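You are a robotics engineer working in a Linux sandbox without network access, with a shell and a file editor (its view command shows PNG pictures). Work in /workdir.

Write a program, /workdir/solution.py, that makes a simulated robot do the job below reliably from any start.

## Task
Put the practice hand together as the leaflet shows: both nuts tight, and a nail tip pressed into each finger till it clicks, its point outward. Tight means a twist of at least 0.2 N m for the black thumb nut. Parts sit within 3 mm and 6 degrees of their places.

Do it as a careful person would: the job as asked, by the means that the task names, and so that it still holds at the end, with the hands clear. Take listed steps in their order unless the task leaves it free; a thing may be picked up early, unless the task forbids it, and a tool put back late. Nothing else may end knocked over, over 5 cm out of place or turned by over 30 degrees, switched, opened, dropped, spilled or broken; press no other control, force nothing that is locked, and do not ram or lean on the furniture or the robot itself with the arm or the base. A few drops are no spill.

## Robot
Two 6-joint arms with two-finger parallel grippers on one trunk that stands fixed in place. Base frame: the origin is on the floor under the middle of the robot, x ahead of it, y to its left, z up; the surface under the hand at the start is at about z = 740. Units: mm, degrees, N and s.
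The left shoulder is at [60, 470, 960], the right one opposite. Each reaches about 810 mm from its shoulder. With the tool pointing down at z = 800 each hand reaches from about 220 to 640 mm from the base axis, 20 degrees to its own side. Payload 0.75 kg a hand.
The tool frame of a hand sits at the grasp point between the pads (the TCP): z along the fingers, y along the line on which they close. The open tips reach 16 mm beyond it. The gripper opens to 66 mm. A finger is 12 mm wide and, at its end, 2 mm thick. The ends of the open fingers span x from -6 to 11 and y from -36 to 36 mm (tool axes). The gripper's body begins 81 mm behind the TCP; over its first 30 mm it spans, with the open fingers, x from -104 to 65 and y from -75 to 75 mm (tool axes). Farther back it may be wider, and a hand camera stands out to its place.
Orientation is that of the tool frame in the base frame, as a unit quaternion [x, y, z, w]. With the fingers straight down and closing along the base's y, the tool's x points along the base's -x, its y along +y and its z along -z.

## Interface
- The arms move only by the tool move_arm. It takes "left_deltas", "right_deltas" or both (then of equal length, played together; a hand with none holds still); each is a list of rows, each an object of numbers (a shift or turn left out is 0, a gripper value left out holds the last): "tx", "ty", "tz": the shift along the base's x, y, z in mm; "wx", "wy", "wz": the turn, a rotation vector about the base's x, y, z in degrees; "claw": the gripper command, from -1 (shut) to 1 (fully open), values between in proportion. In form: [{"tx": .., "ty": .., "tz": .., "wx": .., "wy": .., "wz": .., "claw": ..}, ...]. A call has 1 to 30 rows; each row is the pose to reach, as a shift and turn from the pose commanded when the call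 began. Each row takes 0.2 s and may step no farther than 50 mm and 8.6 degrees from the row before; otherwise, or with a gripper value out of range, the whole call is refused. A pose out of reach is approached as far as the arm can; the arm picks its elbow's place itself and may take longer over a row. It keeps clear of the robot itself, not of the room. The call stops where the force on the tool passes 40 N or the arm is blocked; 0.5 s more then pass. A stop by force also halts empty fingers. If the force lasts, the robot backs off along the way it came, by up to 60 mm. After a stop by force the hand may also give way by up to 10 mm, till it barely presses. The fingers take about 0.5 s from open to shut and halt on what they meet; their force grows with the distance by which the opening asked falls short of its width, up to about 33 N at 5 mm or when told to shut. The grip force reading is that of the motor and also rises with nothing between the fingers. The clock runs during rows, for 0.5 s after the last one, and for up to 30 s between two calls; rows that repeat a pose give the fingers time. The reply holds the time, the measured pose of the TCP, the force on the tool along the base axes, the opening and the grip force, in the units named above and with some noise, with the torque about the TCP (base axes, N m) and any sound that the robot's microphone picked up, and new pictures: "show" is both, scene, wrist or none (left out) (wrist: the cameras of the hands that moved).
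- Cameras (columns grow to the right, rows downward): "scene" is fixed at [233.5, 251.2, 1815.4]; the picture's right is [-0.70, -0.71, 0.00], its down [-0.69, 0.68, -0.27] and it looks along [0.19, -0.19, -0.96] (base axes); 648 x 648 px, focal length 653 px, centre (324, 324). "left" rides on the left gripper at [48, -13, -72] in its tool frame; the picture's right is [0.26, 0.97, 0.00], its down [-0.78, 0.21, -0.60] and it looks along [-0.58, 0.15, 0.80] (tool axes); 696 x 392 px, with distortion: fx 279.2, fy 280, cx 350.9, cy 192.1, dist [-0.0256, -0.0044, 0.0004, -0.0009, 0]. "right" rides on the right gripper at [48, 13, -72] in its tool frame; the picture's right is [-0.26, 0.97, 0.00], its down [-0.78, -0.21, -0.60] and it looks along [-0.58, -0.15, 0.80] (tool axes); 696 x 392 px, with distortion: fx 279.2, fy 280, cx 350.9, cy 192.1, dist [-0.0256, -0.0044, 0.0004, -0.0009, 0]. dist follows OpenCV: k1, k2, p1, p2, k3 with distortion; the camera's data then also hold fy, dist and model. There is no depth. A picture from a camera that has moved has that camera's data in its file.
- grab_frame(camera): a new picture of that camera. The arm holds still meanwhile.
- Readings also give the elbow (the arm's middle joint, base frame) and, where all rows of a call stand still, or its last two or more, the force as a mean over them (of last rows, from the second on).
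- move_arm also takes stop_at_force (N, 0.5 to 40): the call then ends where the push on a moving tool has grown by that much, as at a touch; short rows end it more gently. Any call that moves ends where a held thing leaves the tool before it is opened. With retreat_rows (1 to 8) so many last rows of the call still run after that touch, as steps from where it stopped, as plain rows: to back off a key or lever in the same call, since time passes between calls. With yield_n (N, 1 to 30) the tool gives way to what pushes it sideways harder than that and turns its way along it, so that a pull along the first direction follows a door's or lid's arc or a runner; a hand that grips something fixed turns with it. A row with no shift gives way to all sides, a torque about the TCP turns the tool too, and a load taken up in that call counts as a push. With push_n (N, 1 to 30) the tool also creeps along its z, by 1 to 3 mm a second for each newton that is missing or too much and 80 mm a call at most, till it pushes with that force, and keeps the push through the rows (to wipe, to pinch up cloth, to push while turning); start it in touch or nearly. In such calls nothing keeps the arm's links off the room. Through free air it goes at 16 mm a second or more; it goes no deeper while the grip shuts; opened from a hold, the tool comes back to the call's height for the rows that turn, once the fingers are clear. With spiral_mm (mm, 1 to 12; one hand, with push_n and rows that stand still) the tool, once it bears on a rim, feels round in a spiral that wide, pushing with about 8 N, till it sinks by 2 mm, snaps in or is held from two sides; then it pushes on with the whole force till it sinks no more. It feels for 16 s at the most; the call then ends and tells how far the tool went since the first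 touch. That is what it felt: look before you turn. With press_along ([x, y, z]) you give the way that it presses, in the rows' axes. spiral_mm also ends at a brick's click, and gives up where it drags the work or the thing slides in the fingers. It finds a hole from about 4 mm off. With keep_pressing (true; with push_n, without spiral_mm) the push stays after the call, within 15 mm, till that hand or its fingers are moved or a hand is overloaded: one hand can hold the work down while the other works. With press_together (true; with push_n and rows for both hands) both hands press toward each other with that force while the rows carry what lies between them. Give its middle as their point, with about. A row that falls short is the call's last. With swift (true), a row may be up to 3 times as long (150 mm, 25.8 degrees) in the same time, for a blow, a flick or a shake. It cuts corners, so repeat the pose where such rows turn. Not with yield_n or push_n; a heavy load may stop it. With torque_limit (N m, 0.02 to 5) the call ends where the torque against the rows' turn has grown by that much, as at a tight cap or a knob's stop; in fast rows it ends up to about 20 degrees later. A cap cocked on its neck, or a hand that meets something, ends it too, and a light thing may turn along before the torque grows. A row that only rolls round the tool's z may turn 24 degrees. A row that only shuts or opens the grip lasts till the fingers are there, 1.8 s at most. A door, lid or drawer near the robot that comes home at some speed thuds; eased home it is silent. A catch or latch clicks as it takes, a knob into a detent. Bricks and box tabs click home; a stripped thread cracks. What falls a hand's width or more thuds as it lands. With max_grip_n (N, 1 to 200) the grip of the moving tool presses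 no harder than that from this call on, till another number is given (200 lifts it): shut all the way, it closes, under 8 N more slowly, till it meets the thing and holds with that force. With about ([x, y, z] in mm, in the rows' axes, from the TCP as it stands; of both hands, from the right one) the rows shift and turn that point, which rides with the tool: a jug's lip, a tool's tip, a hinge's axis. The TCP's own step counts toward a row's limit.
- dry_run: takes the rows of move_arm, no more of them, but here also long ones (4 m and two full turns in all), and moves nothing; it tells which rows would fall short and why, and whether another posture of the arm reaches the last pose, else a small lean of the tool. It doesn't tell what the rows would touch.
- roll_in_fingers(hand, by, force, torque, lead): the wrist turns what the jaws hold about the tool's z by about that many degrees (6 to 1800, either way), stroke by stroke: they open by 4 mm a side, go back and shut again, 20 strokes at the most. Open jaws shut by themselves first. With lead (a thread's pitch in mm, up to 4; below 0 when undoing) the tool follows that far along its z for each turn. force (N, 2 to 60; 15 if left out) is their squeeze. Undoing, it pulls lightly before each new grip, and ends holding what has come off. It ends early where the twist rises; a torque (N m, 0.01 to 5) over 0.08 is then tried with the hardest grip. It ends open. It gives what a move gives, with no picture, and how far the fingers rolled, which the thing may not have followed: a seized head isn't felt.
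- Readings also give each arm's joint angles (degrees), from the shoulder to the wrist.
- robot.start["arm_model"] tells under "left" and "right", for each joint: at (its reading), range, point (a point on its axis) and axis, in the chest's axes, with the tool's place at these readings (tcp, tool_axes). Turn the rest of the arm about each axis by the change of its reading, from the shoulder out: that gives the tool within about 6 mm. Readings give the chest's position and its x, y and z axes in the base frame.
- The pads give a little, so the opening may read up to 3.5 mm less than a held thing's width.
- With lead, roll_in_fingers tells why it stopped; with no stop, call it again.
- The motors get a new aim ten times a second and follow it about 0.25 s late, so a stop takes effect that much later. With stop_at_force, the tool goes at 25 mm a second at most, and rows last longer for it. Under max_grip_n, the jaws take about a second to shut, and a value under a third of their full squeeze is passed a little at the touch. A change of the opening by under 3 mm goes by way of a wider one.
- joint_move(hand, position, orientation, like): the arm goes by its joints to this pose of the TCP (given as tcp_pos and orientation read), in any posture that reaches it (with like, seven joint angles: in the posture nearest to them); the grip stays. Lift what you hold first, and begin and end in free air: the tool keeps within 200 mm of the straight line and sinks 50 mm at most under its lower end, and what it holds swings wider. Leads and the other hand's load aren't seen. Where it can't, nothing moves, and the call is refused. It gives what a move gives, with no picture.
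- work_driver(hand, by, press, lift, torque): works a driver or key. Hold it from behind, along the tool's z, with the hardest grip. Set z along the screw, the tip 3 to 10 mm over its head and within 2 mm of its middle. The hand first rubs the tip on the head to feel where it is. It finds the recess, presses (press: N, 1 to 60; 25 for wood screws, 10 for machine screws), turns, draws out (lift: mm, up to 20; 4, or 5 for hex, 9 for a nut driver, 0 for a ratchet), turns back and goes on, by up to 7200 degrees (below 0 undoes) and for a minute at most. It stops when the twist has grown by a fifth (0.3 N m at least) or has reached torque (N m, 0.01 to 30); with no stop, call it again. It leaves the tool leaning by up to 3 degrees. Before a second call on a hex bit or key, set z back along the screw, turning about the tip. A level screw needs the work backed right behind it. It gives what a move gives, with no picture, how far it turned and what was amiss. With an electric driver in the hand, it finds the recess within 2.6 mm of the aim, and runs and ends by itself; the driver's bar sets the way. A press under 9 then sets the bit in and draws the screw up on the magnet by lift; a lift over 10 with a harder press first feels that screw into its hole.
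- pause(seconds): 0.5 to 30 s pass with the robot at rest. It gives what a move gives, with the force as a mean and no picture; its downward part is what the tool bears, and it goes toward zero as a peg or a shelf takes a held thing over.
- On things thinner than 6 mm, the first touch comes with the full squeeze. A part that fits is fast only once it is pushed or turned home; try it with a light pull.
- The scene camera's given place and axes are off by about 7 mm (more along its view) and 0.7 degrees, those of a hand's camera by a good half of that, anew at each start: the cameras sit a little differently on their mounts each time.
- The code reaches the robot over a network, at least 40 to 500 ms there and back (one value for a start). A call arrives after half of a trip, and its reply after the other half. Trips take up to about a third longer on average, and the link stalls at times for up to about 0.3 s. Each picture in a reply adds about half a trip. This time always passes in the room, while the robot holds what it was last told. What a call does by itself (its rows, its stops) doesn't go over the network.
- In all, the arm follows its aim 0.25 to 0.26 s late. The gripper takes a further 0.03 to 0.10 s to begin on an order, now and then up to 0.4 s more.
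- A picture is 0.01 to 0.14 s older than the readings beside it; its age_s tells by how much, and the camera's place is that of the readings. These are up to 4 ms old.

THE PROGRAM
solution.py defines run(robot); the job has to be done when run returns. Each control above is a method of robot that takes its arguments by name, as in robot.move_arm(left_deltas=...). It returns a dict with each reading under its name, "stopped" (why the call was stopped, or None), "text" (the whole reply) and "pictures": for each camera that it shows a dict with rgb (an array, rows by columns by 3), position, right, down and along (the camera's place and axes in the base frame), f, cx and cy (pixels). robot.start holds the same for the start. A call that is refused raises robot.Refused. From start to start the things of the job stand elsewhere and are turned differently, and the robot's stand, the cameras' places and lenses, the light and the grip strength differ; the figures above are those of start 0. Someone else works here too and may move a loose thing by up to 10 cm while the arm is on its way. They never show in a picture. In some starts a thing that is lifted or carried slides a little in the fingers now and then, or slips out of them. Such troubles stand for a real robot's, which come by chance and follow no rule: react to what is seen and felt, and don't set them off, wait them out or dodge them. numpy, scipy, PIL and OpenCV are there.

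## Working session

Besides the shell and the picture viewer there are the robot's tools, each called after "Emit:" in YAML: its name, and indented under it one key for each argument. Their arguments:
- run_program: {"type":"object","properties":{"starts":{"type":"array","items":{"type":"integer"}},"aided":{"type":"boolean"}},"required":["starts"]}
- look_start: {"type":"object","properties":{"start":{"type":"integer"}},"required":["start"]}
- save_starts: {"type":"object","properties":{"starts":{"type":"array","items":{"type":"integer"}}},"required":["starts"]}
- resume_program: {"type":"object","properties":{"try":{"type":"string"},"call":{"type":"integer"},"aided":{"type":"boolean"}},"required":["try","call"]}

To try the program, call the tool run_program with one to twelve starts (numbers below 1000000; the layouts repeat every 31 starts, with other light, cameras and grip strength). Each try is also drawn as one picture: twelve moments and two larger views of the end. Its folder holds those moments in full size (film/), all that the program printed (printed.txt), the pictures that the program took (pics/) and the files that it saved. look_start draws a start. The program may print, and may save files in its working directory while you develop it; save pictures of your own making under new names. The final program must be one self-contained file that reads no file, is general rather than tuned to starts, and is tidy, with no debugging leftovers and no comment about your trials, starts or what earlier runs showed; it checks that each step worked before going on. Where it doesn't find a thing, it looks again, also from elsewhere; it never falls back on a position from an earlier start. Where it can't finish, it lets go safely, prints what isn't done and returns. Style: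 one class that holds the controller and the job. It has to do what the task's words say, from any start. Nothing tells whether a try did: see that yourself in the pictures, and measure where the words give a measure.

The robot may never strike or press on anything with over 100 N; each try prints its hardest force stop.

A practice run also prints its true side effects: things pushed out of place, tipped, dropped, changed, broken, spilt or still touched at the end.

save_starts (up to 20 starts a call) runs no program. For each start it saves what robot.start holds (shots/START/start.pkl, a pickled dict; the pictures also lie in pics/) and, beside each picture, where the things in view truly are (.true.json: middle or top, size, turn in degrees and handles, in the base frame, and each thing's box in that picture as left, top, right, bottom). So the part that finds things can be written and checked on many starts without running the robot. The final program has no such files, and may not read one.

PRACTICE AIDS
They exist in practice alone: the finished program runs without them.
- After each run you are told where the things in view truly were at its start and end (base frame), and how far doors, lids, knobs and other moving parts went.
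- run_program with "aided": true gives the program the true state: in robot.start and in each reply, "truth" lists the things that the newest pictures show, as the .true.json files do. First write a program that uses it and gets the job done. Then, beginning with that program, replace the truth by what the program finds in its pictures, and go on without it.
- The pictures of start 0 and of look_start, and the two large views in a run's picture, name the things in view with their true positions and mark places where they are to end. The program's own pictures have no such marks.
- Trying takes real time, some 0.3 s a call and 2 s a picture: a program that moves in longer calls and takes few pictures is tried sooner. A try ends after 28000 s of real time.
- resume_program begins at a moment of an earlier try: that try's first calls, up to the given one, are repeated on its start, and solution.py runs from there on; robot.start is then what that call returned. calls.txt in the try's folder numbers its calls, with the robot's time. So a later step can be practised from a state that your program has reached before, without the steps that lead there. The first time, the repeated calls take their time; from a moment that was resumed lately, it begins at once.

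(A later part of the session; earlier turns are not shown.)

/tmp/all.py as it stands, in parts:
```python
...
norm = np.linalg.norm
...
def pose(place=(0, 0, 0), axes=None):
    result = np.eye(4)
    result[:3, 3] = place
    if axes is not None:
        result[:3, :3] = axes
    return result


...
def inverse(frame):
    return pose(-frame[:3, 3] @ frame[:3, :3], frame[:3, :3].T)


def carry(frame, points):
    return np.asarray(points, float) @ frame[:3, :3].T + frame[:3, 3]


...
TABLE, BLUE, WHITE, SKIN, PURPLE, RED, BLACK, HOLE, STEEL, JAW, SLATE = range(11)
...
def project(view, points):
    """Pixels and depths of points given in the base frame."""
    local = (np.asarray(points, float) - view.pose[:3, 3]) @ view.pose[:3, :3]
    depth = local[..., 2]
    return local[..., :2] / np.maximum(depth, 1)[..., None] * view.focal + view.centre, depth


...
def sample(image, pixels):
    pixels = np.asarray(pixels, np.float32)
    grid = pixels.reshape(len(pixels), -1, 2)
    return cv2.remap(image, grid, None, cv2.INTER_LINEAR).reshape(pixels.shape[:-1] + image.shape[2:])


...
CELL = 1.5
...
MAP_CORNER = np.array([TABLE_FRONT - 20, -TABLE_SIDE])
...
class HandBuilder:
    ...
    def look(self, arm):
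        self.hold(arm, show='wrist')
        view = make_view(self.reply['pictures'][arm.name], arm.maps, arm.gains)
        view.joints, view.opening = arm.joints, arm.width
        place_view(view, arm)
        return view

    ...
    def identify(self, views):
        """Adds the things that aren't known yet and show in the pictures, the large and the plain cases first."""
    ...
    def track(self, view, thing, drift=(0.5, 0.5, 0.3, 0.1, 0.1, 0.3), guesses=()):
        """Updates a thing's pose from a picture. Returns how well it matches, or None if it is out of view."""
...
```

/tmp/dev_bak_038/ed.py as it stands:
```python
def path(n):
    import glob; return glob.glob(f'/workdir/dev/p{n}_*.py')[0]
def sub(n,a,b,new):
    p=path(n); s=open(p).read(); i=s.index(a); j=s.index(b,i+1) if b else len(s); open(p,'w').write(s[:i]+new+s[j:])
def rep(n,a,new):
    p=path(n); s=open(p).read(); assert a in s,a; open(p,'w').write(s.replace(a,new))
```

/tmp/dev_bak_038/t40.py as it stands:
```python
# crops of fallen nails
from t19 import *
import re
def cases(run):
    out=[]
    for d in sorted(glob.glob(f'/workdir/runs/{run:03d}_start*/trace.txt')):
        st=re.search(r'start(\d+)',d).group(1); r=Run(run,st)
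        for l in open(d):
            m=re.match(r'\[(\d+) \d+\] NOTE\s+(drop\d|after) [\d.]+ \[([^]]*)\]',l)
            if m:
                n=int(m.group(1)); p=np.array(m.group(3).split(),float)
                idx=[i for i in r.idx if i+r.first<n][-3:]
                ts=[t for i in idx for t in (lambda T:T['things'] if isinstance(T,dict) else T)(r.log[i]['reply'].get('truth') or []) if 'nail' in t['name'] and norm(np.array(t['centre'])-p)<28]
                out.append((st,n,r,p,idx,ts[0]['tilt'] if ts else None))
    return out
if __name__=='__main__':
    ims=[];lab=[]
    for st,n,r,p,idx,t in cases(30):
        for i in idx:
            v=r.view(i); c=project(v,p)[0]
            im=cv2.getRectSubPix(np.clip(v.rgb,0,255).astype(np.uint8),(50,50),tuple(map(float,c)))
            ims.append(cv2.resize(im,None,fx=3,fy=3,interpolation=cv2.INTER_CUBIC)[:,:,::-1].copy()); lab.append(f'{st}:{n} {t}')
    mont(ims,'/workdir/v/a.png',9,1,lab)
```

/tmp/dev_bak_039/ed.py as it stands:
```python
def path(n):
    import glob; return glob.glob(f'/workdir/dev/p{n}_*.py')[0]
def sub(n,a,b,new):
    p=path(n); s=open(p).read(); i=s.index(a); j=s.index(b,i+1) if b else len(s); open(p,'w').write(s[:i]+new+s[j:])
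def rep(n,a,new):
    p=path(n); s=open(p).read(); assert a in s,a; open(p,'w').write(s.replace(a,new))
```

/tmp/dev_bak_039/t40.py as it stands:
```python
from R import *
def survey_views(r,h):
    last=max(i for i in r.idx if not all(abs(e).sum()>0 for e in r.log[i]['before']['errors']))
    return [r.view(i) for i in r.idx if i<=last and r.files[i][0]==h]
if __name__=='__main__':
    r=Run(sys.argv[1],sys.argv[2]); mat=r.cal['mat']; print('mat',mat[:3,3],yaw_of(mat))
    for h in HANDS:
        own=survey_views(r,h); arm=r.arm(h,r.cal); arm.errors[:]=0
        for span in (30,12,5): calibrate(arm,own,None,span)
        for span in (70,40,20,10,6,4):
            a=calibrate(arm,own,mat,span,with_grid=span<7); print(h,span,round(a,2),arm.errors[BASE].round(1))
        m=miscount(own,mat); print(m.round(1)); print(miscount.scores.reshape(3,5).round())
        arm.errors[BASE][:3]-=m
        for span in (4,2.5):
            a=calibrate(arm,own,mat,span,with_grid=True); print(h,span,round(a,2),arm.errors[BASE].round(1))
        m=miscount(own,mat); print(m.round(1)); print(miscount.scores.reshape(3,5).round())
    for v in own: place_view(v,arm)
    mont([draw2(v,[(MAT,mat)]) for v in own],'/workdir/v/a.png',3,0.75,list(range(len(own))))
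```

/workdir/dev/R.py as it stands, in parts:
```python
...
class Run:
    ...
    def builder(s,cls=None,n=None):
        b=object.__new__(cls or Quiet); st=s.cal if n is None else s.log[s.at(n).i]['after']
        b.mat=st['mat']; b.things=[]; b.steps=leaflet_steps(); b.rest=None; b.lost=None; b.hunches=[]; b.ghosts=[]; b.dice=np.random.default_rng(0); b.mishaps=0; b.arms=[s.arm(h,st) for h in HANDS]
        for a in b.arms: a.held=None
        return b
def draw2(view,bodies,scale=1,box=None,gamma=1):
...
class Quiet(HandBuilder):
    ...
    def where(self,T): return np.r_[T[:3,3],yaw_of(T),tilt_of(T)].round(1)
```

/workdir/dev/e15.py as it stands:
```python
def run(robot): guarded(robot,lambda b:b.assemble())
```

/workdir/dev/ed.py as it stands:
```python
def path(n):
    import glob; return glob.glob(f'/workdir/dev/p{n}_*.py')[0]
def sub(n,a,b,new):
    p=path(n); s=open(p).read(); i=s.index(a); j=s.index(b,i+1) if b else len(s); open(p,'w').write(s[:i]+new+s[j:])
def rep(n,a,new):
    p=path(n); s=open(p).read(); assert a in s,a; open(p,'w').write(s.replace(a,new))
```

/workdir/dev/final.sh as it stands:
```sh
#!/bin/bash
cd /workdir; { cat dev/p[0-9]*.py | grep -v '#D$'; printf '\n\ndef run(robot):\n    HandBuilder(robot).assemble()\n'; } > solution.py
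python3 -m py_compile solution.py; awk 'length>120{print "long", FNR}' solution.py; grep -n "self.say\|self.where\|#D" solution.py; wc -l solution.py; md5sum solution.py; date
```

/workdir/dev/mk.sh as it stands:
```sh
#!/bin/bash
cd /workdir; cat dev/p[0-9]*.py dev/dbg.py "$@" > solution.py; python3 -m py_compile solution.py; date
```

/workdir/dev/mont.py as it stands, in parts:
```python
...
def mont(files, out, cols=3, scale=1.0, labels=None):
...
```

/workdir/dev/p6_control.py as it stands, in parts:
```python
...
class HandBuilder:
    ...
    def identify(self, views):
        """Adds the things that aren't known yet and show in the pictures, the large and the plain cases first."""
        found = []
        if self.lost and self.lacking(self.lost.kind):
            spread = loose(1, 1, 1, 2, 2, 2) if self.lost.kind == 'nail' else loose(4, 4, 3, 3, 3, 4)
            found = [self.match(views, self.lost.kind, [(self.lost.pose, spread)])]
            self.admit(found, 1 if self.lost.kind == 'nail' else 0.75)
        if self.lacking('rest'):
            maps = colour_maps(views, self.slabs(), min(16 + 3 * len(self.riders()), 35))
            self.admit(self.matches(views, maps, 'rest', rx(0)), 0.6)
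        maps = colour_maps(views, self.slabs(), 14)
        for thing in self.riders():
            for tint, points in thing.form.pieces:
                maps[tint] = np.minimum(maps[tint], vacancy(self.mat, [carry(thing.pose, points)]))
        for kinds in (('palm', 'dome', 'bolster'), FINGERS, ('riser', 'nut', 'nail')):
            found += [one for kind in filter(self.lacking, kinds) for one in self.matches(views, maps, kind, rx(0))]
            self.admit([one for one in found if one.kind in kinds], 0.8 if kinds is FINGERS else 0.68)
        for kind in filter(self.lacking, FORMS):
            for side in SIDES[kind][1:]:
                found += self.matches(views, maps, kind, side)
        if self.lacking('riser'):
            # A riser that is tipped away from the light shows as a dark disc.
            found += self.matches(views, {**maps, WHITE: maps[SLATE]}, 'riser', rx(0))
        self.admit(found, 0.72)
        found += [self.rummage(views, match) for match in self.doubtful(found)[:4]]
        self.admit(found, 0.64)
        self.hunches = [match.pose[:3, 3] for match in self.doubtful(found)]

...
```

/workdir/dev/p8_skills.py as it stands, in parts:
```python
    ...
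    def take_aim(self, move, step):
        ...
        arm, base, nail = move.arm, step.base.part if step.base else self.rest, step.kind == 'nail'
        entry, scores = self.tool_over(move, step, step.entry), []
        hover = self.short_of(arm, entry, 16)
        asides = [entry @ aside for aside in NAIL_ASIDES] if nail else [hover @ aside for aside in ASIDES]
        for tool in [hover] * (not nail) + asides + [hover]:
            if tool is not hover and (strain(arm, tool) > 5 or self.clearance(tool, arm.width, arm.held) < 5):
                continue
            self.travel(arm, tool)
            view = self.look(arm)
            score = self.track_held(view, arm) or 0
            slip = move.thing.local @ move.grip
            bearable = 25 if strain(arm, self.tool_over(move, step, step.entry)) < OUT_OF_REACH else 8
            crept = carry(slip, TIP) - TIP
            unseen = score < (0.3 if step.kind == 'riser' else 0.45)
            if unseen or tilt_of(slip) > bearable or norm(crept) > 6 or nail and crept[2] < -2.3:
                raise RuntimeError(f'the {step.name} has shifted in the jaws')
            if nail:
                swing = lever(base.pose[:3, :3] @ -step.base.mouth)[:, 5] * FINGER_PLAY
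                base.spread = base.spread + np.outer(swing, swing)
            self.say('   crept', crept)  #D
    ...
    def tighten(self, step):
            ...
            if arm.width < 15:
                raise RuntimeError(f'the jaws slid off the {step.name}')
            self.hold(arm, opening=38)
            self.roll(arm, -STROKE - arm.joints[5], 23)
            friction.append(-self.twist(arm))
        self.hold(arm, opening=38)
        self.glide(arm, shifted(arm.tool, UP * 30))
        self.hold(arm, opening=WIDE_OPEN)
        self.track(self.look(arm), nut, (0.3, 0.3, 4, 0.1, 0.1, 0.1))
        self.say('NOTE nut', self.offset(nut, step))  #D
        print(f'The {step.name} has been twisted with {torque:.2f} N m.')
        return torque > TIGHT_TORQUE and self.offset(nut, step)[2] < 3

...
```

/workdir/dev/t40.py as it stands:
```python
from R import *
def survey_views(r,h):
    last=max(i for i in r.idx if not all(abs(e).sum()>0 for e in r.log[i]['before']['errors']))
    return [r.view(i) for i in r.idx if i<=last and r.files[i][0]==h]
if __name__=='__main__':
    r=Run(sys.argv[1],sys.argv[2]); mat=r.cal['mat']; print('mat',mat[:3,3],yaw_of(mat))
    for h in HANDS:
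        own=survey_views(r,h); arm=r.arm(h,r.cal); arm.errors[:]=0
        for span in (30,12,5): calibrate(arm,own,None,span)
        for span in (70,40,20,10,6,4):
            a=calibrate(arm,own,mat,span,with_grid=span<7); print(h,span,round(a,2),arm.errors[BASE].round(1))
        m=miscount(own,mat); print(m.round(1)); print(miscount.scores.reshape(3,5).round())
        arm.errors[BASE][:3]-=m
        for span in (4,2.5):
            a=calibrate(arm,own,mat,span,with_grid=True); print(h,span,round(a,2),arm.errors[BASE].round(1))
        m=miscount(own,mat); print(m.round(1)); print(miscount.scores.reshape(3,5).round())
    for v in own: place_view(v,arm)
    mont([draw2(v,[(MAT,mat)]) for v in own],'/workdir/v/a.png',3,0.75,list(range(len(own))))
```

```bash
cd /workdir/dev; python3 - <<'EOF'
from ed import *
rep(8,'''        self.track(self.look(arm), nut, (0.3, 0.3, 4, 0.1, 0.1, 0.1))
''','''        view = self.look(arm)
        for _ in range(2):
            self.track(view, nut, (0.3, 0.3, 4, 0.1, 0.1, 0.1))
''')
EOF
grep -E "riser" ../runs/041_start375/trace.txt | grep -E "found|MOVE|TROUBLE" | cut -c1-130
cat > t42.py <<'EOF'
# t42.py RUN START kind x y : why is a thing not found in the survey
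from t40 import *
r=Run(*sys.argv[1:3]); K=sys.argv[3]; vs=survey_views(r,'left')+survey_views(r,'right'); p=np.array([*map(float,sys.argv[4:6]),752.])
b=r.builder(); b.say=lambda *a:0
om=b.matches
def mm(views,maps,kind,side):
    f=om(views,maps,kind,side)
    if kind==K:
        print('side',side[2,:3].round(1),[(round(float(m.score),2),*b.where(m.pose)[[0,1,4]].round().tolist()) for m in f]); b.f=getattr(b,'f',[])+f; b.maps=getattr(b,'maps',maps)
    return f
b.matches=mm
b.identify(vs); print(np.round(b.hunches[:5]).tolist())
near=[m for m in b.f if norm(m.pose[:2,3]-p[:2])<25]; best=max(near,key=lambda m:m.score) if near else None
ims=[]
for v in vs:
    q,d=project(v,p[None]); x,y=q[0].astype(int)
    if d[0]>0 and sample(v.clear,q)[0]>0.5: ims.append(draw2(v,[(best.form,best.pose)] if best else [],2,(min(max(x-45,0),606),min(max(y-45,0),302),90,90)))
c=((carry(inverse(b.mat),p)[:2]-MAP_CORNER)/CELL).astype(int)
ims=ims[:5]+[cv2.resize(np.uint8(127+127*b.maps[t][c[1]-25:c[1]+25,max(c[0]-25,0):c[0]+25])[...,None].repeat(3,2),(180,180)) for t in (WHITE,SLATE,HOLE)]
mont(ims,'/workdir/v/a.png',8,1,list(range(len(ims))))
EOF
python3 t42.py 41 375 riser 303 367
```

```text
[57 126] found riser 0.97 [295.2 369.8 740.4 -0.7 0.1] 1.0
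[64 177] found riser 0.99 [310.5 246.6 743.2 -0.9 20.2] 1.0
[165 374] MOVE rear riser 0.1 left [0. 0. 8.] [-0. -0. -90.] [401.2 155.5 758.1 38.3 0.] 
[167 382] TROUBLE the riser is not where it was
[175 398] found riser 0.95 [272.6 212. 740.7 -1.8 0.] 1.0
[175 398] MOVE rear riser 0.0 left [0. 0. 8.] [0. 0. -15.] [401.2 155.5 758.1 -36.7 0.] 
[200 439] MOVE front riser 0.0 left [0. 0. 8.] [0. 0. -45.] [393.2 89.9 757.9 -6.6 0.1] 
side [0. 0. 1.] [(0.95, 295.0, 370.0, 0.0), (0.22, 383.0, -30.0, 0.0), (0.43, 298.0, 353.0, 0.0), (0.42, 386.0, 77.0, 0.0), (0.19, 567.0, 39.0, 0.0), (0.03, 512.0, -565.0, 0.0), (0.17, 566.0, 15.0, 0.0), (0.22, 488.0, 39.0, 0.0)]
side [-1.  0.  0.] [(0.27, 440.0, 437.0, 89.0), (0.25, 459.0, 438.0, 98.0), (0.16, 360.0, -48.0, 65.0), (0.14, 567.0, 106.0, 89.0)]
side [1. 0. 0.] [(0.16, 241.0, -439.0, 88.0)]
side [0. 0. 1.] []
[[386.0, 77.0, 758.0], [386.0, 77.0, 758.0], [440.0, 437.0, 753.0], [440.0, 437.0, 753.0], [459.0, 438.0, 753.0]]
```

View /workdir/v/a.png

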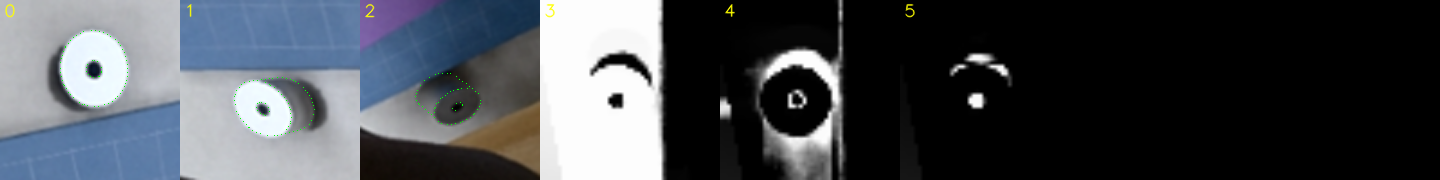

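```bash
cd /workdir/dev; python3 t42.py 41 375 riser 308 247 >/dev/null; grep -E "DRAG|dragged" ../runs/041_start375/trace.txt | cut -c1-90
```

```text
[64 177] DRAG [465. 39. 180.] 89.9 [372. 54. -100.] 1.8
[80 207] DRAG [465. 39. 180.] 89.9 [372. 54. -100.] 1.8
[99 246] dragged 0.98 [-1.91 -3.57 3.06]
[99 246] DRAG [438. 115. -143.] 40.2 [372. 54. -100.] 1.8
[114 274] dragged 0.97 [7.77 1.25 0.07]
[114 274] DRAG [482. 101. -126.] 35.2 [372. 54. -100.] 1.8
[132 312] DRAG [482. 101. -126.] 35.2 [372. 54. -100.] 1.8
[148 348] dragged 0.99 [0.09 11.46 0.52]
[148 348] DRAG [384. 76. -98.] 4.4 [372. 54. -100.] 1.8
[165 374] dragged 0.98 [4.73 0.01 1.44]
[165 374] DRAG [380. 64. -97.] 3.3 [372. 54. -100.] 1.8
```

View /workdir/v/a.png

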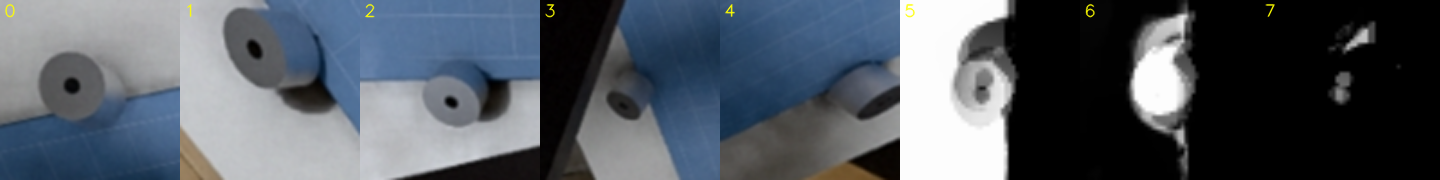

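```bash
cd /workdir/dev; python3 - <<'EOF'
from ed import *
rep(6,"{**maps, WHITE: maps[SLATE]}","dict.fromkeys(maps, maps[SLATE])")
EOF
python3 t32.py 41:375 41:419 38:334 26:3 | cut -c1-150; bash final.sh; python3 lint.py | head -4; bash mk.sh dev/e15.py
```

```text
41:375 nai99?[ 417. -266.] nai99?[ 416. -316.] ris93/21 
41:419 nai98?[ 404. -334.] nai97?[ 403. -384.] nut78 ris89/27 
38:334 nai99?[ 431. -345.] nai99?[ 431. -295.] nut97/41 ris91/22 
26:3 pal79 med95/11?[ 303. -334.] nai100?[ 405. -294.] nai98?[ 405. -244.] ris93/21 nut76/9 
2315 solution.py
97a81fc511875310de618691704a438a  solution.py
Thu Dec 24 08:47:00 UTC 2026
unused top ['run']
['HandBuilder'] unused methods ['__init__']
attr stored only set()
# Degrees that each joint gives under one N m.
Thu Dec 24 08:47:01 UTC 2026
```

Emit:
run_program:
  starts: [451,452,453,455,456,458,459,460,461,462,463,464]

```text
start 451: the program ran to its end; ended at 1451 s after 798 calls; force stops 0; side effects: none; picture: runs/042_start451/film.png
truly, at the start (base frame, mm): hand rest middle [461.0, 25.0, 784.0], turned -90.0 degrees; round riser middle [296.0, 270.0, 752.0], turned 10.0 degrees; round riser middle [278.0, 75.0, 749.0], turned 149.0 degrees; finger bolster middle [338.0, 429.0, 758.0], turned 10.0 degrees; palm shell middle [496.0, 257.0, 755.0], turned -117.0 degrees; practice thumb middle [530.0, -148.0, 755.0], turned -93.0 degrees; medium practice finger middle [529.0, -90.0, 755.0], turned -89.0 degrees; long practice finger middle [579.0, -282.0, 755.0], turned -171.0 degrees; medium practice finger middle [494.0, -284.0, 755.0], turned 79.0 degrees; short practice finger middle [608.0, -387.0, 749.0], turned -98.0 degrees; domed hand shell middle [537.0, 426.0,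 752.0], turned 43.0 degrees; black thumb nut middle [294.0, -110.0, 746.0], turned 51.0 degrees; black thumb nut middle [453.0, -194.0, 752.0], turned 101.0 degrees; red nail tip middle [408.0, -130.0, 757.0], turned -90.0 degrees; red nail tip middle [408.0, -180.0, 757.0], turned -90.0 degrees; red nail tip middle [408.0, -230.0, 757.0], turned -90.0 degrees
truly, at the end (base frame, mm): hand rest middle [368.0, 54.0, 784.0], turned 4.0 degrees; finger bolster middle [383.0, -27.0, 772.0], turned -176.0 degrees; palm shell middle [374.0, 100.0, 785.0], turned 3.0 degrees; practice thumb middle [316.0, 69.0, 795.0], turned -46.0 degrees; medium practice finger middle [393.0, 5.0, 795.0], turned 7.0 degrees; long practice finger middle [365.0, -3.0, 795.0], turned -2.0 degrees; medium practice finger middle [338.0, 3.0, 795.0], turned -10.0 degrees; short practice finger middle [420.0, 14.0, 795.0], turned 20.0 degrees; domed hand shell middle [375.0, 100.0, 801.0], turned 4.0 degrees; black thumb nut middle [371.0, 147.0, 815.0], turned 115.0 degrees; black thumb nut middle [376.0, 81.0, 815.0], turned 64.0 degrees; red nail tip middle [398.0, -35.0, 796.0], turned 7.0 degrees; red nail tip middle [432.0, -17.0, 796.0], turned 20.0 degrees; red nail tip middle [330.0, -36.0, 798.0], turned -13.0 degrees; red nail tip middle [363.0, -49.0, 796.0], turned -2.0 degrees; red nail tip middle [291.0, 46.0, 797.0], turned -46.0 degrees
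Setback at 424 s: the bolster is not where it was
The rear nut has been twisted with 0.49 N m.
The front nut has been twisted with 0.43 N m.
The practice hand is put together.
wall 1927 cpu 95

start 452: the program ran to its end; ended at 1601 s after 824 calls; force stops 0; side effects: none; picture: runs/042_start452/film.png
truly, at the start (base frame, mm): hand rest middle [511.0, -25.0, 784.0], turned -90.0 degrees; round riser middle [337.0, -19.0, 749.0], turned 57.0 degrees; round riser middle [376.0, -173.0, 755.0], turned 162.0 degrees; finger bolster middle [395.0, 325.0, 760.0], turned -150.0 degrees; palm shell middle [567.0, 155.0, 755.0], turned -90.0 degrees; practice thumb middle [533.0, -329.0, 755.0], turned 83.0 degrees; medium practice finger middle [406.0, -480.0, 749.0], turned 63.0 degrees; long practice finger middle [670.0, -329.0, 749.0], turned 4.0 degrees; medium practice finger middle [531.0, -486.0, 749.0], turned 131.0 degrees; short practice finger middle [553.0, -162.0, 755.0], turned -124.0 degrees; domed hand shell middle [659.0, 293.0, 753.0], turned -108.0 degrees; black thumb nut middle [370.0, -376.0, 752.0], turned -142.0 degrees; black thumb nut middle [317.0, -97.0, 746.0], turned 64.0 degrees; red nail tip middle [458.0, -180.0, 757.0], turned -90.0 degrees; red nail tip middle [458.0, -230.0, 757.0], turned -90.0 degrees; red nail tip middle [458.0, -280.0, 757.0], turned -90.0 degrees
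truly, at the end (base frame, mm): hand rest middle [423.0, 49.0, 784.0], turned -10.0 degrees; finger bolster middle [418.0, -34.0, 772.0], turned -10.0 degrees; palm shell middle [440.0, 93.0, 785.0], turned -11.0 degrees; practice thumb middle [376.0, 77.0, 795.0], turned -61.0 degrees; medium practice finger middle [436.0, -4.0, 795.0], turned -6.0 degrees; long practice finger middle [406.0, -5.0, 795.0], turned -16.0 degrees; medium practice finger middle [381.0, 8.0, 795.0], turned -25.0 degrees; short practice finger middle [465.0, -1.0, 795.0], turned 6.0 degrees; domed hand shell middle [440.0, 94.0, 801.0], turned -10.0 degrees; black thumb nut middle [437.0, 74.0, 815.0], turned 27.0 degrees; black thumb nut middle [449.0, 139.0, 815.0], turned -20.0 degrees; red nail tip middle [394.0, -49.0, 796.0], turned -16.0 degrees; red nail tip middle [468.0, -34.0, 796.0], turned 6.0 degrees; red nail tip middle [432.0, -44.0, 796.0], turned -5.0 degrees; red nail tip middle [364.0, -28.0, 796.0], turned -26.0 degrees; red nail tip middle [347.0, 60.0, 796.0], turned -60.0 degrees
Setback at 416 s: the rear riser has shifted in the jaws
The rear nut has been twisted with 0.52 N m.
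The front nut has been twisted with 0.43 N m.
The practice hand is put together.
wall 2018 cpu 90

start 453: the program ran to its end; ended at 1589 s after 888 calls; force stops 0; side effects: none; picture: runs/042_start453/film.png
truly, at the start (base frame, mm): hand rest middle [561.0, 25.0, 784.0], turned -90.0 degrees; round riser middle [395.0, 235.0, 752.0], turned -25.0 degrees; round riser middle [395.0, 164.0, 752.0], turned 16.0 degrees; finger bolster middle [464.0, 338.0, 760.0], turned -136.0 degrees; palm shell middle [617.0, 205.0, 755.0], turned -90.0 degrees; practice thumb middle [713.0, -274.0, 754.0], turned 94.0 degrees; medium practice finger middle [412.0, -383.0, 749.0], turned -117.0 degrees; long practice finger middle [603.0, -253.0, 755.0], turned -148.0 degrees; medium practice finger middle [521.0, -466.0, 749.0], turned 118.0 degrees; short practice finger middle [445.0, -201.0, 755.0], turned 163.0 degrees; domed hand shell middle [646.0, 435.0, 751.0], turned 23.0 degrees; black thumb nut middle [394.0, -176.0, 746.0], turned 163.0 degrees; black thumb nut middle [418.0, -111.0, 752.0], turned -94.0 degrees; red nail tip middle [508.0, -130.0, 757.0], turned -90.0 degrees; red nail tip middle [508.0, -230.0, 757.0], turned -90.0 degrees; red nail tip middle [508.0, -280.0, 757.0], turned -90.0 degrees
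truly, at the end (base frame, mm): hand rest middle [453.0, 49.0, 784.0], turned -21.0 degrees; finger bolster middle [433.0, -30.0, 772.0], turned -21.0 degrees; palm shell middle [479.0, 88.0, 785.0], turned -21.0 degrees; practice thumb middle [414.0, 83.0, 795.0], turned -70.0 degrees; medium practice finger middle [406.0, 14.0, 795.0], turned -35.0 degrees; long practice finger middle [430.0, -2.0, 795.0], turned -24.0 degrees; medium practice finger middle [458.0, -6.0, 795.0], turned -16.0 degrees; short practice finger middle [487.0, -9.0, 795.0], turned -3.0 degrees; domed hand shell middle [478.0, 88.0, 801.0], turned -21.0 degrees; black thumb nut middle [472.0, 71.0, 815.0], turned 8.0 degrees; black thumb nut middle [495.0, 132.0, 815.0], turned 115.0 degrees; red nail tip middle [447.0, -45.0, 796.0], turned -15.0 degrees; red nail tip middle [411.0, -44.0, 796.0], turned -25.0 degrees; red nail tip middle [485.0, -43.0, 797.0], turned -3.0 degrees; red nail tip middle [382.0, 72.0, 797.0], turned -73.0 degrees; red nail tip middle [383.0, -19.0, 796.0], turned -35.0 degrees
Setback at 332 s: the riser is not where it was
Setback at 1040 s: stopped in row 13 (left hand): the held thing left the tool; the commanded pose is now the measured one
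The rear nut has been twisted with 0.55 N m.
The front nut has been twisted with 0.51 N m.
Setback at 1418 s: the nail is not properly in the jaws
Setback at 1492 s: stopped in row 3 (left hand): the held thing left the tool; the commanded pose is now the measured one
The practice hand is put together.
wall 2021 cpu 98

start 455: the program ran to its end; ended at 1794 s after 868 calls; force stops 0; side effects: none; picture: runs/042_start455/film.png
truly, at the start (base frame, mm): hand rest middle [500.0, -52.0, 784.0], turned -72.0 degrees; round riser middle [275.0, 203.0, 749.0], turned -39.0 degrees; round riser middle [321.0, -40.0, 755.0], turned -122.0 degrees; finger bolster middle [402.0, 330.0, 760.0], turned 103.0 degrees; palm shell middle [524.0, 133.0, 755.0], turned -90.0 degrees; practice thumb middle [480.0, -486.0, 749.0], turned -36.0 degrees; medium practice finger middle [350.0, -250.0, 755.0], turned -18.0 degrees; long practice finger middle [344.0, -472.0, 753.0], turned 173.0 degrees; medium practice finger middle [299.0, -136.0, 753.0], turned 148.0 degrees; short practice finger middle [553.0, -266.0, 755.0], turned 24.0 degrees; domed hand shell middle [599.0, 287.0, 753.0], turned -108.0 degrees; black thumb nut middle [274.0, -226.0, 746.0], turned 124.0 degrees; black thumb nut middle [609.0, -351.0, 752.0], turned -54.0 degrees; red nail tip middle [413.0, -202.0, 757.0], turned -90.0 degrees; red nail tip middle [412.0, -252.0, 757.0], turned -90.0 degrees; red nail tip middle [412.0, -302.0, 757.0], turned -90.0 degrees
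truly, at the end (base frame, mm): hand rest middle [402.0, 32.0, 784.0], turned -23.0 degrees; finger bolster middle [379.0, -47.0, 772.0], turned -23.0 degrees; palm shell middle [429.0, 70.0, 785.0], turned -24.0 degrees; practice thumb middle [364.0, 68.0, 795.0], turned -71.0 degrees; medium practice finger middle [353.0, 0.0, 795.0], turned -36.0 degrees; long practice finger middle [376.0, -18.0, 795.0], turned -26.0 degrees; medium practice finger middle [405.0, -24.0, 795.0], turned -16.0 degrees; short practice finger middle [433.0, -28.0, 795.0], turned -5.0 degrees; domed hand shell middle [430.0, 71.0, 801.0], turned -23.0 degrees; black thumb nut middle [422.0, 53.0, 815.0], turned -64.0 degrees; black thumb nut middle [448.0, 114.0, 815.0], turned -100.0 degrees; red nail tip middle [394.0, -62.0, 796.0], turned -19.0 degrees; red nail tip middle [430.0, -61.0, 796.0], turned -6.0 degrees; red nail tip middle [356.0, -58.0, 797.0], turned -28.0 degrees; red nail tip middle [331.0, 57.0, 797.0], turned -71.0 degrees; red nail tip middle [330.0, -32.0, 796.0], turned -36.0 degrees
Setback at 660 s: the long finger slipped out of the jaws
Setback at 686 s: the long finger is not where it was
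The rear nut has been twisted with 0.52 N m.
The front nut has been twisted with 0.43 N m.
Setback at 1517 s: the nail slipped out of the jaws
Setback at 1617 s: the nail slipped out of the jaws
Setback at 1647 s: an arm fell short of its pose
The practice hand is put together.
wall 2334 cpu 105

start 456: the program ran to its end; ended at 1501 s after 806 calls; force stops 0; side effects: none; picture: runs/042_start456/film.png
truly, at the start (base frame, mm): hand rest middle [433.0, 48.0, 784.0], turned 94.0 degrees; round riser middle [594.0, 71.0, 755.0], turned 158.0 degrees; round riser middle [514.0, -87.0, 755.0], turned 176.0 degrees; finger bolster middle [397.0, 402.0, 760.0], turned -27.0 degrees; palm shell middle [333.0, 249.0, 755.0], turned 121.0 degrees; practice thumb middle [567.0, -319.0, 755.0], turned 156.0 degrees; medium practice finger middle [619.0, -193.0, 753.0], turned 157.0 degrees; long practice finger middle [303.0, -261.0, 754.0], turned -77.0 degrees; medium practice finger middle [490.0, -187.0, 755.0], turned 107.0 degrees; short practice finger middle [340.0, -108.0, 755.0], turned -108.0 degrees; domed hand shell middle [557.0, 372.0, 753.0], turned -171.0 degrees; black thumb nut middle [266.0, -107.0, 746.0], turned -54.0 degrees; black thumb nut middle [413.0, -460.0, 746.0], turned -48.0 degrees; red nail tip middle [409.0, -121.0, 757.0], turned -90.0 degrees; red nail tip middle [409.0, -171.0, 757.0], turned -90.0 degrees; red nail tip middle [409.0, -221.0, 757.0], turned -90.0 degrees
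truly, at the end (base frame, mm): hand rest middle [362.0, 78.0, 784.0], turned 1.0 degrees; finger bolster middle [374.0, -3.0, 772.0], turned -179.0 degrees; palm shell middle [371.0, 124.0, 785.0], turned 0.0 degrees; practice thumb middle [311.0, 97.0, 795.0], turned -49.0 degrees; medium practice finger middle [386.0, 28.0, 795.0], turned 7.0 degrees; long practice finger middle [357.0, 22.0, 795.0], turned -4.0 degrees; medium practice finger middle [330.0, 29.0, 795.0], turned -12.0 degrees; short practice finger middle [414.0, 36.0, 795.0], turned 19.0 degrees; domed hand shell middle [371.0, 124.0, 801.0], turned 1.0 degrees; black thumb nut middle [371.0, 171.0, 815.0], turned 101.0 degrees; black thumb nut middle [372.0, 105.0, 815.0], turned 140.0 degrees; red nail tip middle [425.0, 5.0, 796.0], turned 22.0 degrees; red nail tip middle [354.0, -23.0, 796.0], turned -4.0 degrees; red nail tip middle [322.0, -10.0, 797.0], turned -13.0 degrees; red nail tip middle [286.0, 75.0, 797.0], turned -49.0 degrees; red nail tip middle [391.0, -11.0, 797.0], turned 7.0 degrees
The rear nut has been twisted with 0.46 N m.
The front nut has been twisted with 0.48 N m.
The practice hand is put together.
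wall 2039 cpu 92

start 458: the program ran to its end; ended at 2461 s after 1051 calls; force stops 0; side effects: none; picture: runs/042_start458/film.png
truly, at the start (base frame, mm): hand rest middle [461.0, 25.0, 784.0], turned -90.0 degrees; round riser middle [269.0, -51.0, 749.0], turned 70.0 degrees; round riser middle [302.0, 10.0, 753.0], turned 76.0 degrees; finger bolster middle [434.0, 341.0, 760.0], turned 159.0 degrees; palm shell middle [517.0, 205.0, 755.0], turned -90.0 degrees; practice thumb middle [527.0, -290.0, 755.0], turned 94.0 degrees; medium practice finger middle [600.0, -171.0, 755.0], turned -10.0 degrees; long practice finger middle [570.0, -453.0, 749.0], turned 172.0 degrees; medium practice finger middle [289.0, -331.0, 749.0], turned -164.0 degrees; short practice finger middle [355.0, -362.0, 755.0], turned -12.0 degrees; domed hand shell middle [595.0, 379.0, 753.0], turned -94.0 degrees; black thumb nut middle [613.0, -248.0, 750.0], turned 112.0 degrees; black thumb nut middle [316.0, -249.0, 752.0], turned 68.0 degrees; red nail tip middle [408.0, -130.0, 757.0], turned -90.0 degrees; red nail tip middle [408.0, -180.0, 757.0], turned -90.0 degrees; red nail tip middle [408.0, -230.0, 757.0], turned -90.0 degrees
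truly, at the end (base frame, mm): hand rest middle [395.0, 42.0, 784.0], turned -1.0 degrees; round riser middle [406.0, 135.0, 767.0], turned 66.0 degrees; round riser middle [405.0, 69.0, 767.0], turned -82.0 degrees; finger bolster middle [404.0, -39.0, 772.0], turned -1.0 degrees; palm shell middle [531.0, 496.0, 749.0], turned -90.0 degrees; practice thumb middle [527.0, -290.0, 755.0], turned 94.0 degrees; medium practice finger middle [600.0, -171.0, 755.0], turned -10.0 degrees; long practice finger middle [570.0, -453.0, 749.0], turned 172.0 degrees; medium practice finger middle [289.0, -331.0, 749.0], turned -164.0 degrees; short practice finger middle [355.0, -362.0, 755.0], turned -12.0 degrees; domed hand shell middle [509.0, 298.0, 753.0], turned -30.0 degrees; black thumb nut middle [614.0, -248.0, 750.0], turned 112.0 degrees; black thumb nut middle [316.0, -249.0, 752.0], turned 68.0 degrees; red nail tip middle [408.0, -130.0, 757.0], turned -90.0 degrees; red nail tip middle [408.0, -180.0, 757.0], turned -90.0 degrees; red nail tip middle [408.0, -230.0, 757.0], turned -90.0 degrees
Setback at 704 s: the riser is not where it was
Setback at 903 s: the palm does not lie as it was put down
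Setback at 964 s: the palm does not lie as it was put down
Setback at 1026 s: the palm does not lie as it was put down
Setback at 1156 s: no palm is to be found
Setback at 1294 s: no palm is to be found
Setback at 1433 s: no palm is to be found
Setback at 1568 s: no palm is to be found
Setback at 1712 s: no palm is to be found
Setback at 1859 s: no palm is to be found
Setback at 2008 s: no palm is to be found
Setback at 2149 s: no palm is to be found
Setback at 2296 s: no palm is to be found
Setback at 2441 s: no palm is to be found
Not done: fit the palm shell, fit the thumb, fit the index finger, fit the middle finger, fit the ring finger, fit the little finger, fit the domed shell, fit the rear nut, tighten the rear nut, fit the front nut, tighten the front nut, fit the nail of the thumb, fit the nail of the index finger, fit the nail of the middle finger, fit the nail of the ring finger, fit the nail of the little finger, true up the thumb, true up the index finger, true up the middle finger, true up the ring finger, true up the little finger.
wall 2598 cpu 509

start 459: the program ran to its end; ended at 1416 s after 815 calls; force stops 1, the hardest at 40 N; side effects: none; picture: runs/042_start459/film.png
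truly, at the start (base frame, mm): hand rest middle [477.0, 32.0, 784.0], turned -90.0 degrees; round riser middle [285.0, 91.0, 749.0], turned 178.0 degrees; round riser middle [284.0, 199.0, 749.0], turned 116.0 degrees; finger bolster middle [351.0, 309.0, 760.0], turned 95.0 degrees; palm shell middle [534.0, 212.0, 755.0], turned -90.0 degrees; practice thumb middle [315.0, -371.0, 751.0], turned -152.0 degrees; medium practice finger middle [446.0, -381.0, 749.0], turned -88.0 degrees; long practice finger middle [542.0, -332.0, 755.0], turned -90.0 degrees; medium practice finger middle [575.0, -240.0, 755.0], turned 79.0 degrees; short practice finger middle [343.0, -149.0, 755.0], turned -85.0 degrees; domed hand shell middle [520.0, 424.0, 752.0], turned 141.0 degrees; black thumb nut middle [282.0, -263.0, 746.0], turned 131.0 degrees; black thumb nut middle [544.0, -446.0, 746.0], turned -94.0 degrees; red nail tip middle [423.0, -123.0, 757.0], turned -90.0 degrees; red nail tip middle [422.0, -173.0, 757.0], turned -90.0 degrees; red nail tip middle [422.0, -223.0, 757.0], turned -90.0 degrees
truly, at the end (base frame, mm): hand rest middle [391.0, 53.0, 784.0], turned -11.0 degrees; finger bolster middle [386.0, -30.0, 772.0], turned -11.0 degrees; palm shell middle [410.0, 96.0, 785.0], turned -11.0 degrees; practice thumb middle [346.0, 81.0, 795.0], turned -62.0 degrees; medium practice finger middle [405.0, -1.0, 795.0], turned -7.0 degrees; long practice finger middle [375.0, -1.0, 795.0], turned -17.0 degrees; medium practice finger middle [350.0, 11.0, 795.0], turned -26.0 degrees; short practice finger middle [434.0, 1.0, 795.0], turned 4.0 degrees; domed hand shell middle [410.0, 96.0, 801.0], turned -12.0 degrees; black thumb nut middle [419.0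, 142.0, 815.0], turned 29.0 degrees; black thumb nut middle [407.0, 77.0, 815.0], turned 155.0 degrees; red nail tip middle [400.0, -41.0, 796.0], turned -7.0 degrees; red nail tip middle [362.0, -45.0, 796.0], turned -17.0 degrees; red nail tip middle [315.0, 65.0, 797.0], turned -62.0 degrees; red nail tip middle [332.0, -24.0, 796.0], turned -27.0 degrees; red nail tip middle [436.0, -32.0, 796.0], turned 5.0 degrees
Setback at 692 s: the dome is not where it was
The rear nut has been twisted with 0.49 N m.
The front nut has been twisted with 0.51 N m.
Setback at 1186 s: stopped in row 1 (right hand): the force on the tool passed its limit at 40 N (the readings are from after the stop); the commanded pose is now the measured one
Setback at 1263 s: the nail is not properly in the jaws
The practice hand is put together.
wall 1897 cpu 89

start 460: the program ran to its end; ended at 1738 s after 826 calls; force stops 0; side effects: none; picture: runs/042_start460/film.png
truly, at the start (base frame, mm): hand rest middle [461.0, -25.0, 784.0], turned -90.0 degrees; round riser middle [285.0, -146.0, 749.0], turned 68.0 degrees; round riser middle [294.0, 40.0, 749.0], turned -110.0 degrees; finger bolster middle [334.0, 119.0, 760.0], turned -170.0 degrees; palm shell middle [517.0, 155.0, 755.0], turned -90.0 degrees; practice thumb middle [271.0, -378.0, 749.0], turned 176.0 degrees; medium practice finger middle [619.0, -196.0, 749.0], turned 177.0 degrees; long practice finger middle [531.0, -194.0, 755.0], turned -115.0 degrees; medium practice finger middle [529.0, -392.0, 755.0], turned 71.0 degrees; short practice finger middle [503.0, -494.0, 749.0], turned -130.0 degrees; domed hand shell middle [528.0, 388.0, 751.0], turned 66.0 degrees; black thumb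 nut middle [332.0, -404.0, 752.0], turned 157.0 degrees; black thumb nut middle [319.0, -470.0, 746.0], turned 21.0 degrees; red nail tip middle [408.0, -180.0, 757.0], turned -90.0 degrees; red nail tip middle [408.0, -230.0, 757.0], turned -90.0 degrees; red nail tip middle [408.0, -280.0, 757.0], turned -90.0 degrees
truly, at the end (base frame, mm): hand rest middle [371.0, -1.0, 784.0], turned -17.0 degrees; finger bolster middle [356.0, -81.0, 772.0], turned -17.0 degrees; palm shell middle [393.0, 40.0, 785.0], turned -18.0 degrees; practice thumb middle [328.0, 31.0, 795.0], turned -65.0 degrees; medium practice finger middle [378.0, -56.0, 795.0], turned -11.0 degrees; long practice finger middle [349.0, -53.0, 795.0], turned -21.0 degrees; medium practice finger middle [325.0, -38.0, 795.0], turned -31.0 degrees; short practice finger middle [406.0, -57.0, 795.0], turned 0.0 degrees; domed hand shell middle [393.0, 40.0, 801.0], turned -17.0 degrees; black thumb nut middle [408.0, 85.0, 815.0], turned 10.0 degrees; black thumb nut middle [388.0, 22.0, 815.0], turned -101.0 degrees; red nail tip middle [407.0, -90.0, 796.0], turned 0.0 degrees; red nail tip middle [332.0, -96.0, 796.0], turned -23.0 degrees; red nail tip middle [371.0, -95.0, 796.0], turned -11.0 degrees; red nail tip middle [304.0, -72.0, 796.0], turned -31.0 degrees; red nail tip middle [297.0, 17.0, 796.0], turned -67.0 degrees
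The rear nut has been twisted with 0.39 N m.
The front nut has been twisted with 0.39 N m.
The practice hand is put together.
wall 2206 cpu 100

start 461: the program ran to its end; ended at 1423 s after 823 calls; force stops 0; side effects: none; picture: runs/042_start461/film.png
truly, at the start (base frame, mm): hand rest middle [461.0, 25.0, 784.0], turned -90.0 degrees; round riser middle [622.0, 169.0, 749.0], turned -24.0 degrees; round riser middle [285.0, 223.0, 749.0], turned -156.0 degrees; finger bolster middle [331.0, 379.0, 760.0], turned 55.0 degrees; palm shell middle [517.0, 205.0, 755.0], turned -90.0 degrees; practice thumb middle [473.0, -461.0, 749.0], turned 122.0 degrees; medium practice finger middle [598.0, -292.0, 755.0], turned 93.0 degrees; long practice finger middle [491.0, -106.0, 755.0], turned 69.0 degrees; medium practice finger middle [494.0, -256.0, 755.0], turned -152.0 degrees; short practice finger middle [313.0, -219.0, 755.0], turned -27.0 degrees; domed hand shell middle [506.0, 362.0, 753.0], turned 98.0 degrees; black thumb nut middle [625.0, -91.0, 746.0], turned 36.0 degrees; black thumb nut middle [352.0, -415.0, 746.0], turned -33.0 degrees; red nail tip middle [408.0, -130.0, 757.0], turned -90.0 degrees; red nail tip middle [408.0, -180.0, 757.0], turned -90.0 degrees; red nail tip middle [408.0, -230.0, 757.0], turned -90.0 degrees
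truly, at the end (base frame, mm): hand rest middle [367.0, 63.0, 784.0], turned 2.0 degrees; finger bolster middle [381.0, -18.0, 772.0], turned -178.0 degrees; palm shell middle [374.0, 110.0, 785.0], turned 1.0 degrees; practice thumb middle [316.0, 80.0, 795.0], turned -47.0 degrees; medium practice finger middle [391.0, 15.0, 795.0], turned 7.0 degrees; long practice finger middle [365.0, 8.0, 795.0], turned -1.0 degrees; medium practice finger middle [335.0, 14.0, 795.0], turned -13.0 degrees; short practice finger middle [420.0, 23.0, 795.0], turned 21.0 degrees; domed hand shell middle [375.0, 110.0, 801.0], turned 3.0 degrees; black thumb nut middle [376.0, 91.0, 815.0], turned 76.0 degrees; black thumb nut middle [373.0, 156.0, 815.0], turned 175.0 degrees; red nail tip middle [432.0, -8.0, 796.0], turned 21.0 degrees; red nail tip middle [396.0, -25.0, 796.0], turned 7.0 degrees; red nail tip middle [364.0, -38.0, 796.0], turned 0.0 degrees; red nail tip middle [326.0, -25.0, 796.0], turned -13.0 degrees; red nail tip middle [291.0, 57.0, 797.0], turned -44.0 degrees
Setback at 163 s: the palm slipped out of the jaws
The rear nut has been twisted with 0.51 N m.
The front nut has been twisted with 0.52 N m.
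The practice hand is put together.
wall 1965 cpu 117

start 462: the program ran to its end; ended at 2399 s after 1243 calls; force stops 0; side effects: none; picture: runs/042_start462/film.png
truly, at the start (base frame, mm): hand rest middle [511.0, -25.0, 784.0], turned -90.0 degrees; round riser middle [399.0, -177.0, 755.0], turned -11.0 degrees; round riser middle [673.0, 180.0, 749.0], turned -76.0 degrees; finger bolster middle [383.0, 257.0, 760.0], turned -42.0 degrees; palm shell middle [567.0, 155.0, 755.0], turned -90.0 degrees; practice thumb middle [658.0, -390.0, 755.0], turned 44.0 degrees; medium practice finger middle [556.0, -459.0, 749.0], turned 82.0 degrees; long practice finger middle [374.0, -396.0, 755.0], turned -166.0 degrees; medium practice finger middle [572.0, -284.0, 755.0], turned -90.0 degrees; short practice finger middle [505.0, -171.0, 755.0], turned -2.0 degrees; domed hand shell middle [543.0, 365.0, 753.0], turned -135.0 degrees; black thumb nut middle [338.0, -72.0, 746.0], turned -101.0 degrees; black thumb nut middle [433.0, -419.0, 752.0], turned -122.0 degrees; red nail tip middle [458.0, -180.0, 757.0], turned -90.0 degrees; red nail tip middle [458.0, -230.0, 757.0], turned -90.0 degrees; red nail tip middle [458.0, -280.0, 757.0], turned -90.0 degrees
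truly, at the end (base frame, mm): hand rest middle [416.0, 18.0, 784.0], turned -20.0 degrees; finger bolster middle [398.0, -62.0, 772.0], turned 160.0 degrees; palm shell middle [440.0, 58.0, 785.0], turned -21.0 degrees; practice thumb middle [375.0, 53.0, 795.0], turned -69.0 degrees; medium practice finger middle [421.0, -38.0, 795.0], turned -13.0 degrees; long practice finger middle [391.0, -33.0, 795.0], turned -25.0 degrees; medium practice finger middle [369.0, -17.0, 795.0], turned -32.0 degrees; short practice finger middle [449.0, -40.0, 795.0], turned -2.0 degrees; domed hand shell middle [440.0, 59.0, 801.0], turned -20.0 degrees; black thumb nut middle [456.0, 102.0, 815.0], turned 106.0 degrees; black thumb nut middle [434.0, 40.0, 815.0], turned -176.0 degrees; red nail tip middle [412.0, -77.0, 797.0], turned -14.0 degrees; red nail tip middle [348.0, -51.0, 796.0], turned -33.0 degrees; red nail tip middle [448.0, -73.0, 796.0], turned -2.0 degrees; red nail tip middle [343.0, 41.0, 797.0], turned -70.0 degrees; red nail tip middle [372.0, -74.0, 797.0], turned -25.0 degrees
The rear nut has been twisted with 0.45 N m.
The front nut has been twisted with 0.48 N m.
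Setback at 1213 s: the nail is not properly in the jaws
Setback at 1367 s: the nail is not where it was
Setback at 1520 s: the nail is not where it was
Setback at 1667 s: the nail is not where it was
Setback at 1819 s: the nail is not where it was
Setback at 1983 s: the nail is not where it was
Setback at 2182 s: the nail is not where it was
The practice hand is put together.
wall 2786 cpu 259

start 463: the program ran to its end; ended at 1776 s after 944 calls; force stops 0; side effects: none; picture: runs/042_start463/film.png
truly, at the start (base frame, mm): hand rest middle [561.0, 25.0, 784.0], turned -90.0 degrees; round riser middle [453.0, 149.0, 755.0], turned -72.0 degrees; round riser middle [371.0, 125.0, 749.0], turned 111.0 degrees; finger bolster middle [494.0, 346.0, 760.0], turned -4.0 degrees; palm shell middle [566.0, 205.0, 755.0], turned -169.0 degrees; practice thumb middle [698.0, -426.0, 749.0], turned -81.0 degrees; medium practice finger middle [652.0, -139.0, 755.0], turned -166.0 degrees; long practice finger middle [397.0, -253.0, 752.0], turned -12.0 degrees; medium practice finger middle [575.0, -397.0, 752.0], turned -127.0 degrees; short practice finger middle [644.0, -248.0, 755.0], turned 87.0 degrees; domed hand shell middle [679.0, 400.0, 753.0], turned -104.0 degrees; black thumb nut middle [464.0, -114.0, 752.0], turned 69.0 degrees; black thumb nut middle [439.0, -404.0, 746.0], turned 29.0 degrees; red nail tip middle [508.0, -130.0, 757.0], turned -90.0 degrees; red nail tip middle [508.0, -180.0, 757.0], turned -90.0 degrees; red nail tip middle [508.0, -230.0, 757.0], turned -90.0 degrees
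truly, at the end (base frame, mm): hand rest middle [452.0, 45.0, 784.0], turned -7.0 degrees; finger bolster middle [452.0, -37.0, 772.0], turned 173.0 degrees; palm shell middle [467.0, 89.0, 785.0], turned -8.0 degrees; practice thumb middle [405.0, 69.0, 795.0], turned -56.0 degrees; medium practice finger middle [469.0, -7.0, 795.0], turned -2.0 degrees; long practice finger middle [439.0, -10.0, 795.0], turned -13.0 degrees; medium practice finger middle [413.0, 1.0, 795.0], turned -21.0 degrees; short practice finger middle [497.0, -4.0, 795.0], turned 10.0 degrees; domed hand shell middle [467.0, 90.0, 801.0], turned -7.0 degrees; black thumb nut middle [473.0, 136.0, 815.0], turned 5.0 degrees; black thumb nut middle [465.0, 70.0, 815.0], turned -123.0 degrees; red nail tip middle [468.0, -47.0, 796.0], turned -1.0 degrees; red nail tip middle [399.0, -37.0, 796.0], turned -21.0 degrees; red nail tip middle [503.0, -37.0, 796.0], turned 14.0 degrees; red nail tip middle [377.0, 50.0, 797.0], turned -54.0 degrees; red nail tip middle [429.0, -55.0, 796.0], turned -12.0 degrees
Setback at 194 s: the nut is not where it was
The rear nut has been twisted with 0.45 N m.
The front nut has been twisted with 0.38 N m.
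The practice hand is put together.
wall 2281 cpu 99

start 464: the program ran to its end; ended at 1444 s after 784 calls; force stops 0; side effects: none; picture: runs/042_start464/film.png
truly, at the start (base frame, mm): hand rest middle [466.0, 34.0, 784.0], turned -90.0 degrees; round riser middle [358.0, -126.0, 755.0], turned -19.0 degrees; round riser middle [433.0, 424.0, 754.0], turned -113.0 degrees; finger bolster middle [361.0, 241.0, 760.0], turned -169.0 degrees; palm shell middle [522.0, 215.0, 755.0], turned -90.0 degrees; practice thumb middle [287.0, -86.0, 752.0], turned -34.0 degrees; medium practice finger middle [534.0, -118.0, 755.0], turned 115.0 degrees; long practice finger middle [503.0, -299.0, 755.0], turned -75.0 degrees; medium practice finger middle [533.0, -223.0, 755.0], turned 89.0 degrees; short practice finger middle [278.0, -294.0, 749.0], turned -16.0 degrees; domed hand shell middle [524.0, 332.0, 753.0], turned 94.0 degrees; black thumb nut middle [488.0, -440.0, 746.0], turned -14.0 degrees; black thumb nut middle [337.0, -421.0, 746.0], turned 9.0 degrees; red nail tip middle [413.0, -121.0, 757.0], turned -90.0 degrees; red nail tip middle [413.0, -171.0, 757.0], turned -90.0 degrees; red nail tip middle [413.0, -221.0, 757.0], turned -90.0 degrees
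truly, at the end (base frame, mm): hand rest middle [379.0, 42.0, 784.0], turned 0.0 degrees; round riser middle [388.0, 136.0, 767.0], turned 171.0 degrees; finger bolster middle [389.0, -40.0, 772.0], turned 1.0 degrees; palm shell middle [388.0, 88.0, 785.0], turned -1.0 degrees; practice thumb middle [328.0, 61.0, 795.0], turned -50.0 degrees; medium practice finger middle [402.0, -8.0, 795.0], turned 6.0 degrees; long practice finger middle [372.0, -13.0, 795.0], turned -6.0 degrees; medium practice finger middle [346.0, -6.0, 795.0], turned -13.0 degrees; short practice finger middle [430.0, 0.0, 795.0], turned 19.0 degrees; domed hand shell middle [389.0, 88.0, 801.0], turned 0.0 degrees; black thumb nut middle [389.0, 69.0, 815.0], turned 40.0 degrees; black thumb nut middle [389.0, 135.0, 815.0], turned -147.0 degrees; red nail tip middle [406.0, -48.0, 796.0], turned 5.0 degrees; red nail tip middle [441.0, -32.0, 797.0], turned 19.0 degrees; red nail tip middle [367.0, -59.0, 796.0], turned -6.0 degrees
The rear nut has been twisted with 0.45 N m.
The front nut has been twisted with 0.42 N m.
The practice hand is put together.
wall 1865 cpu 86
```

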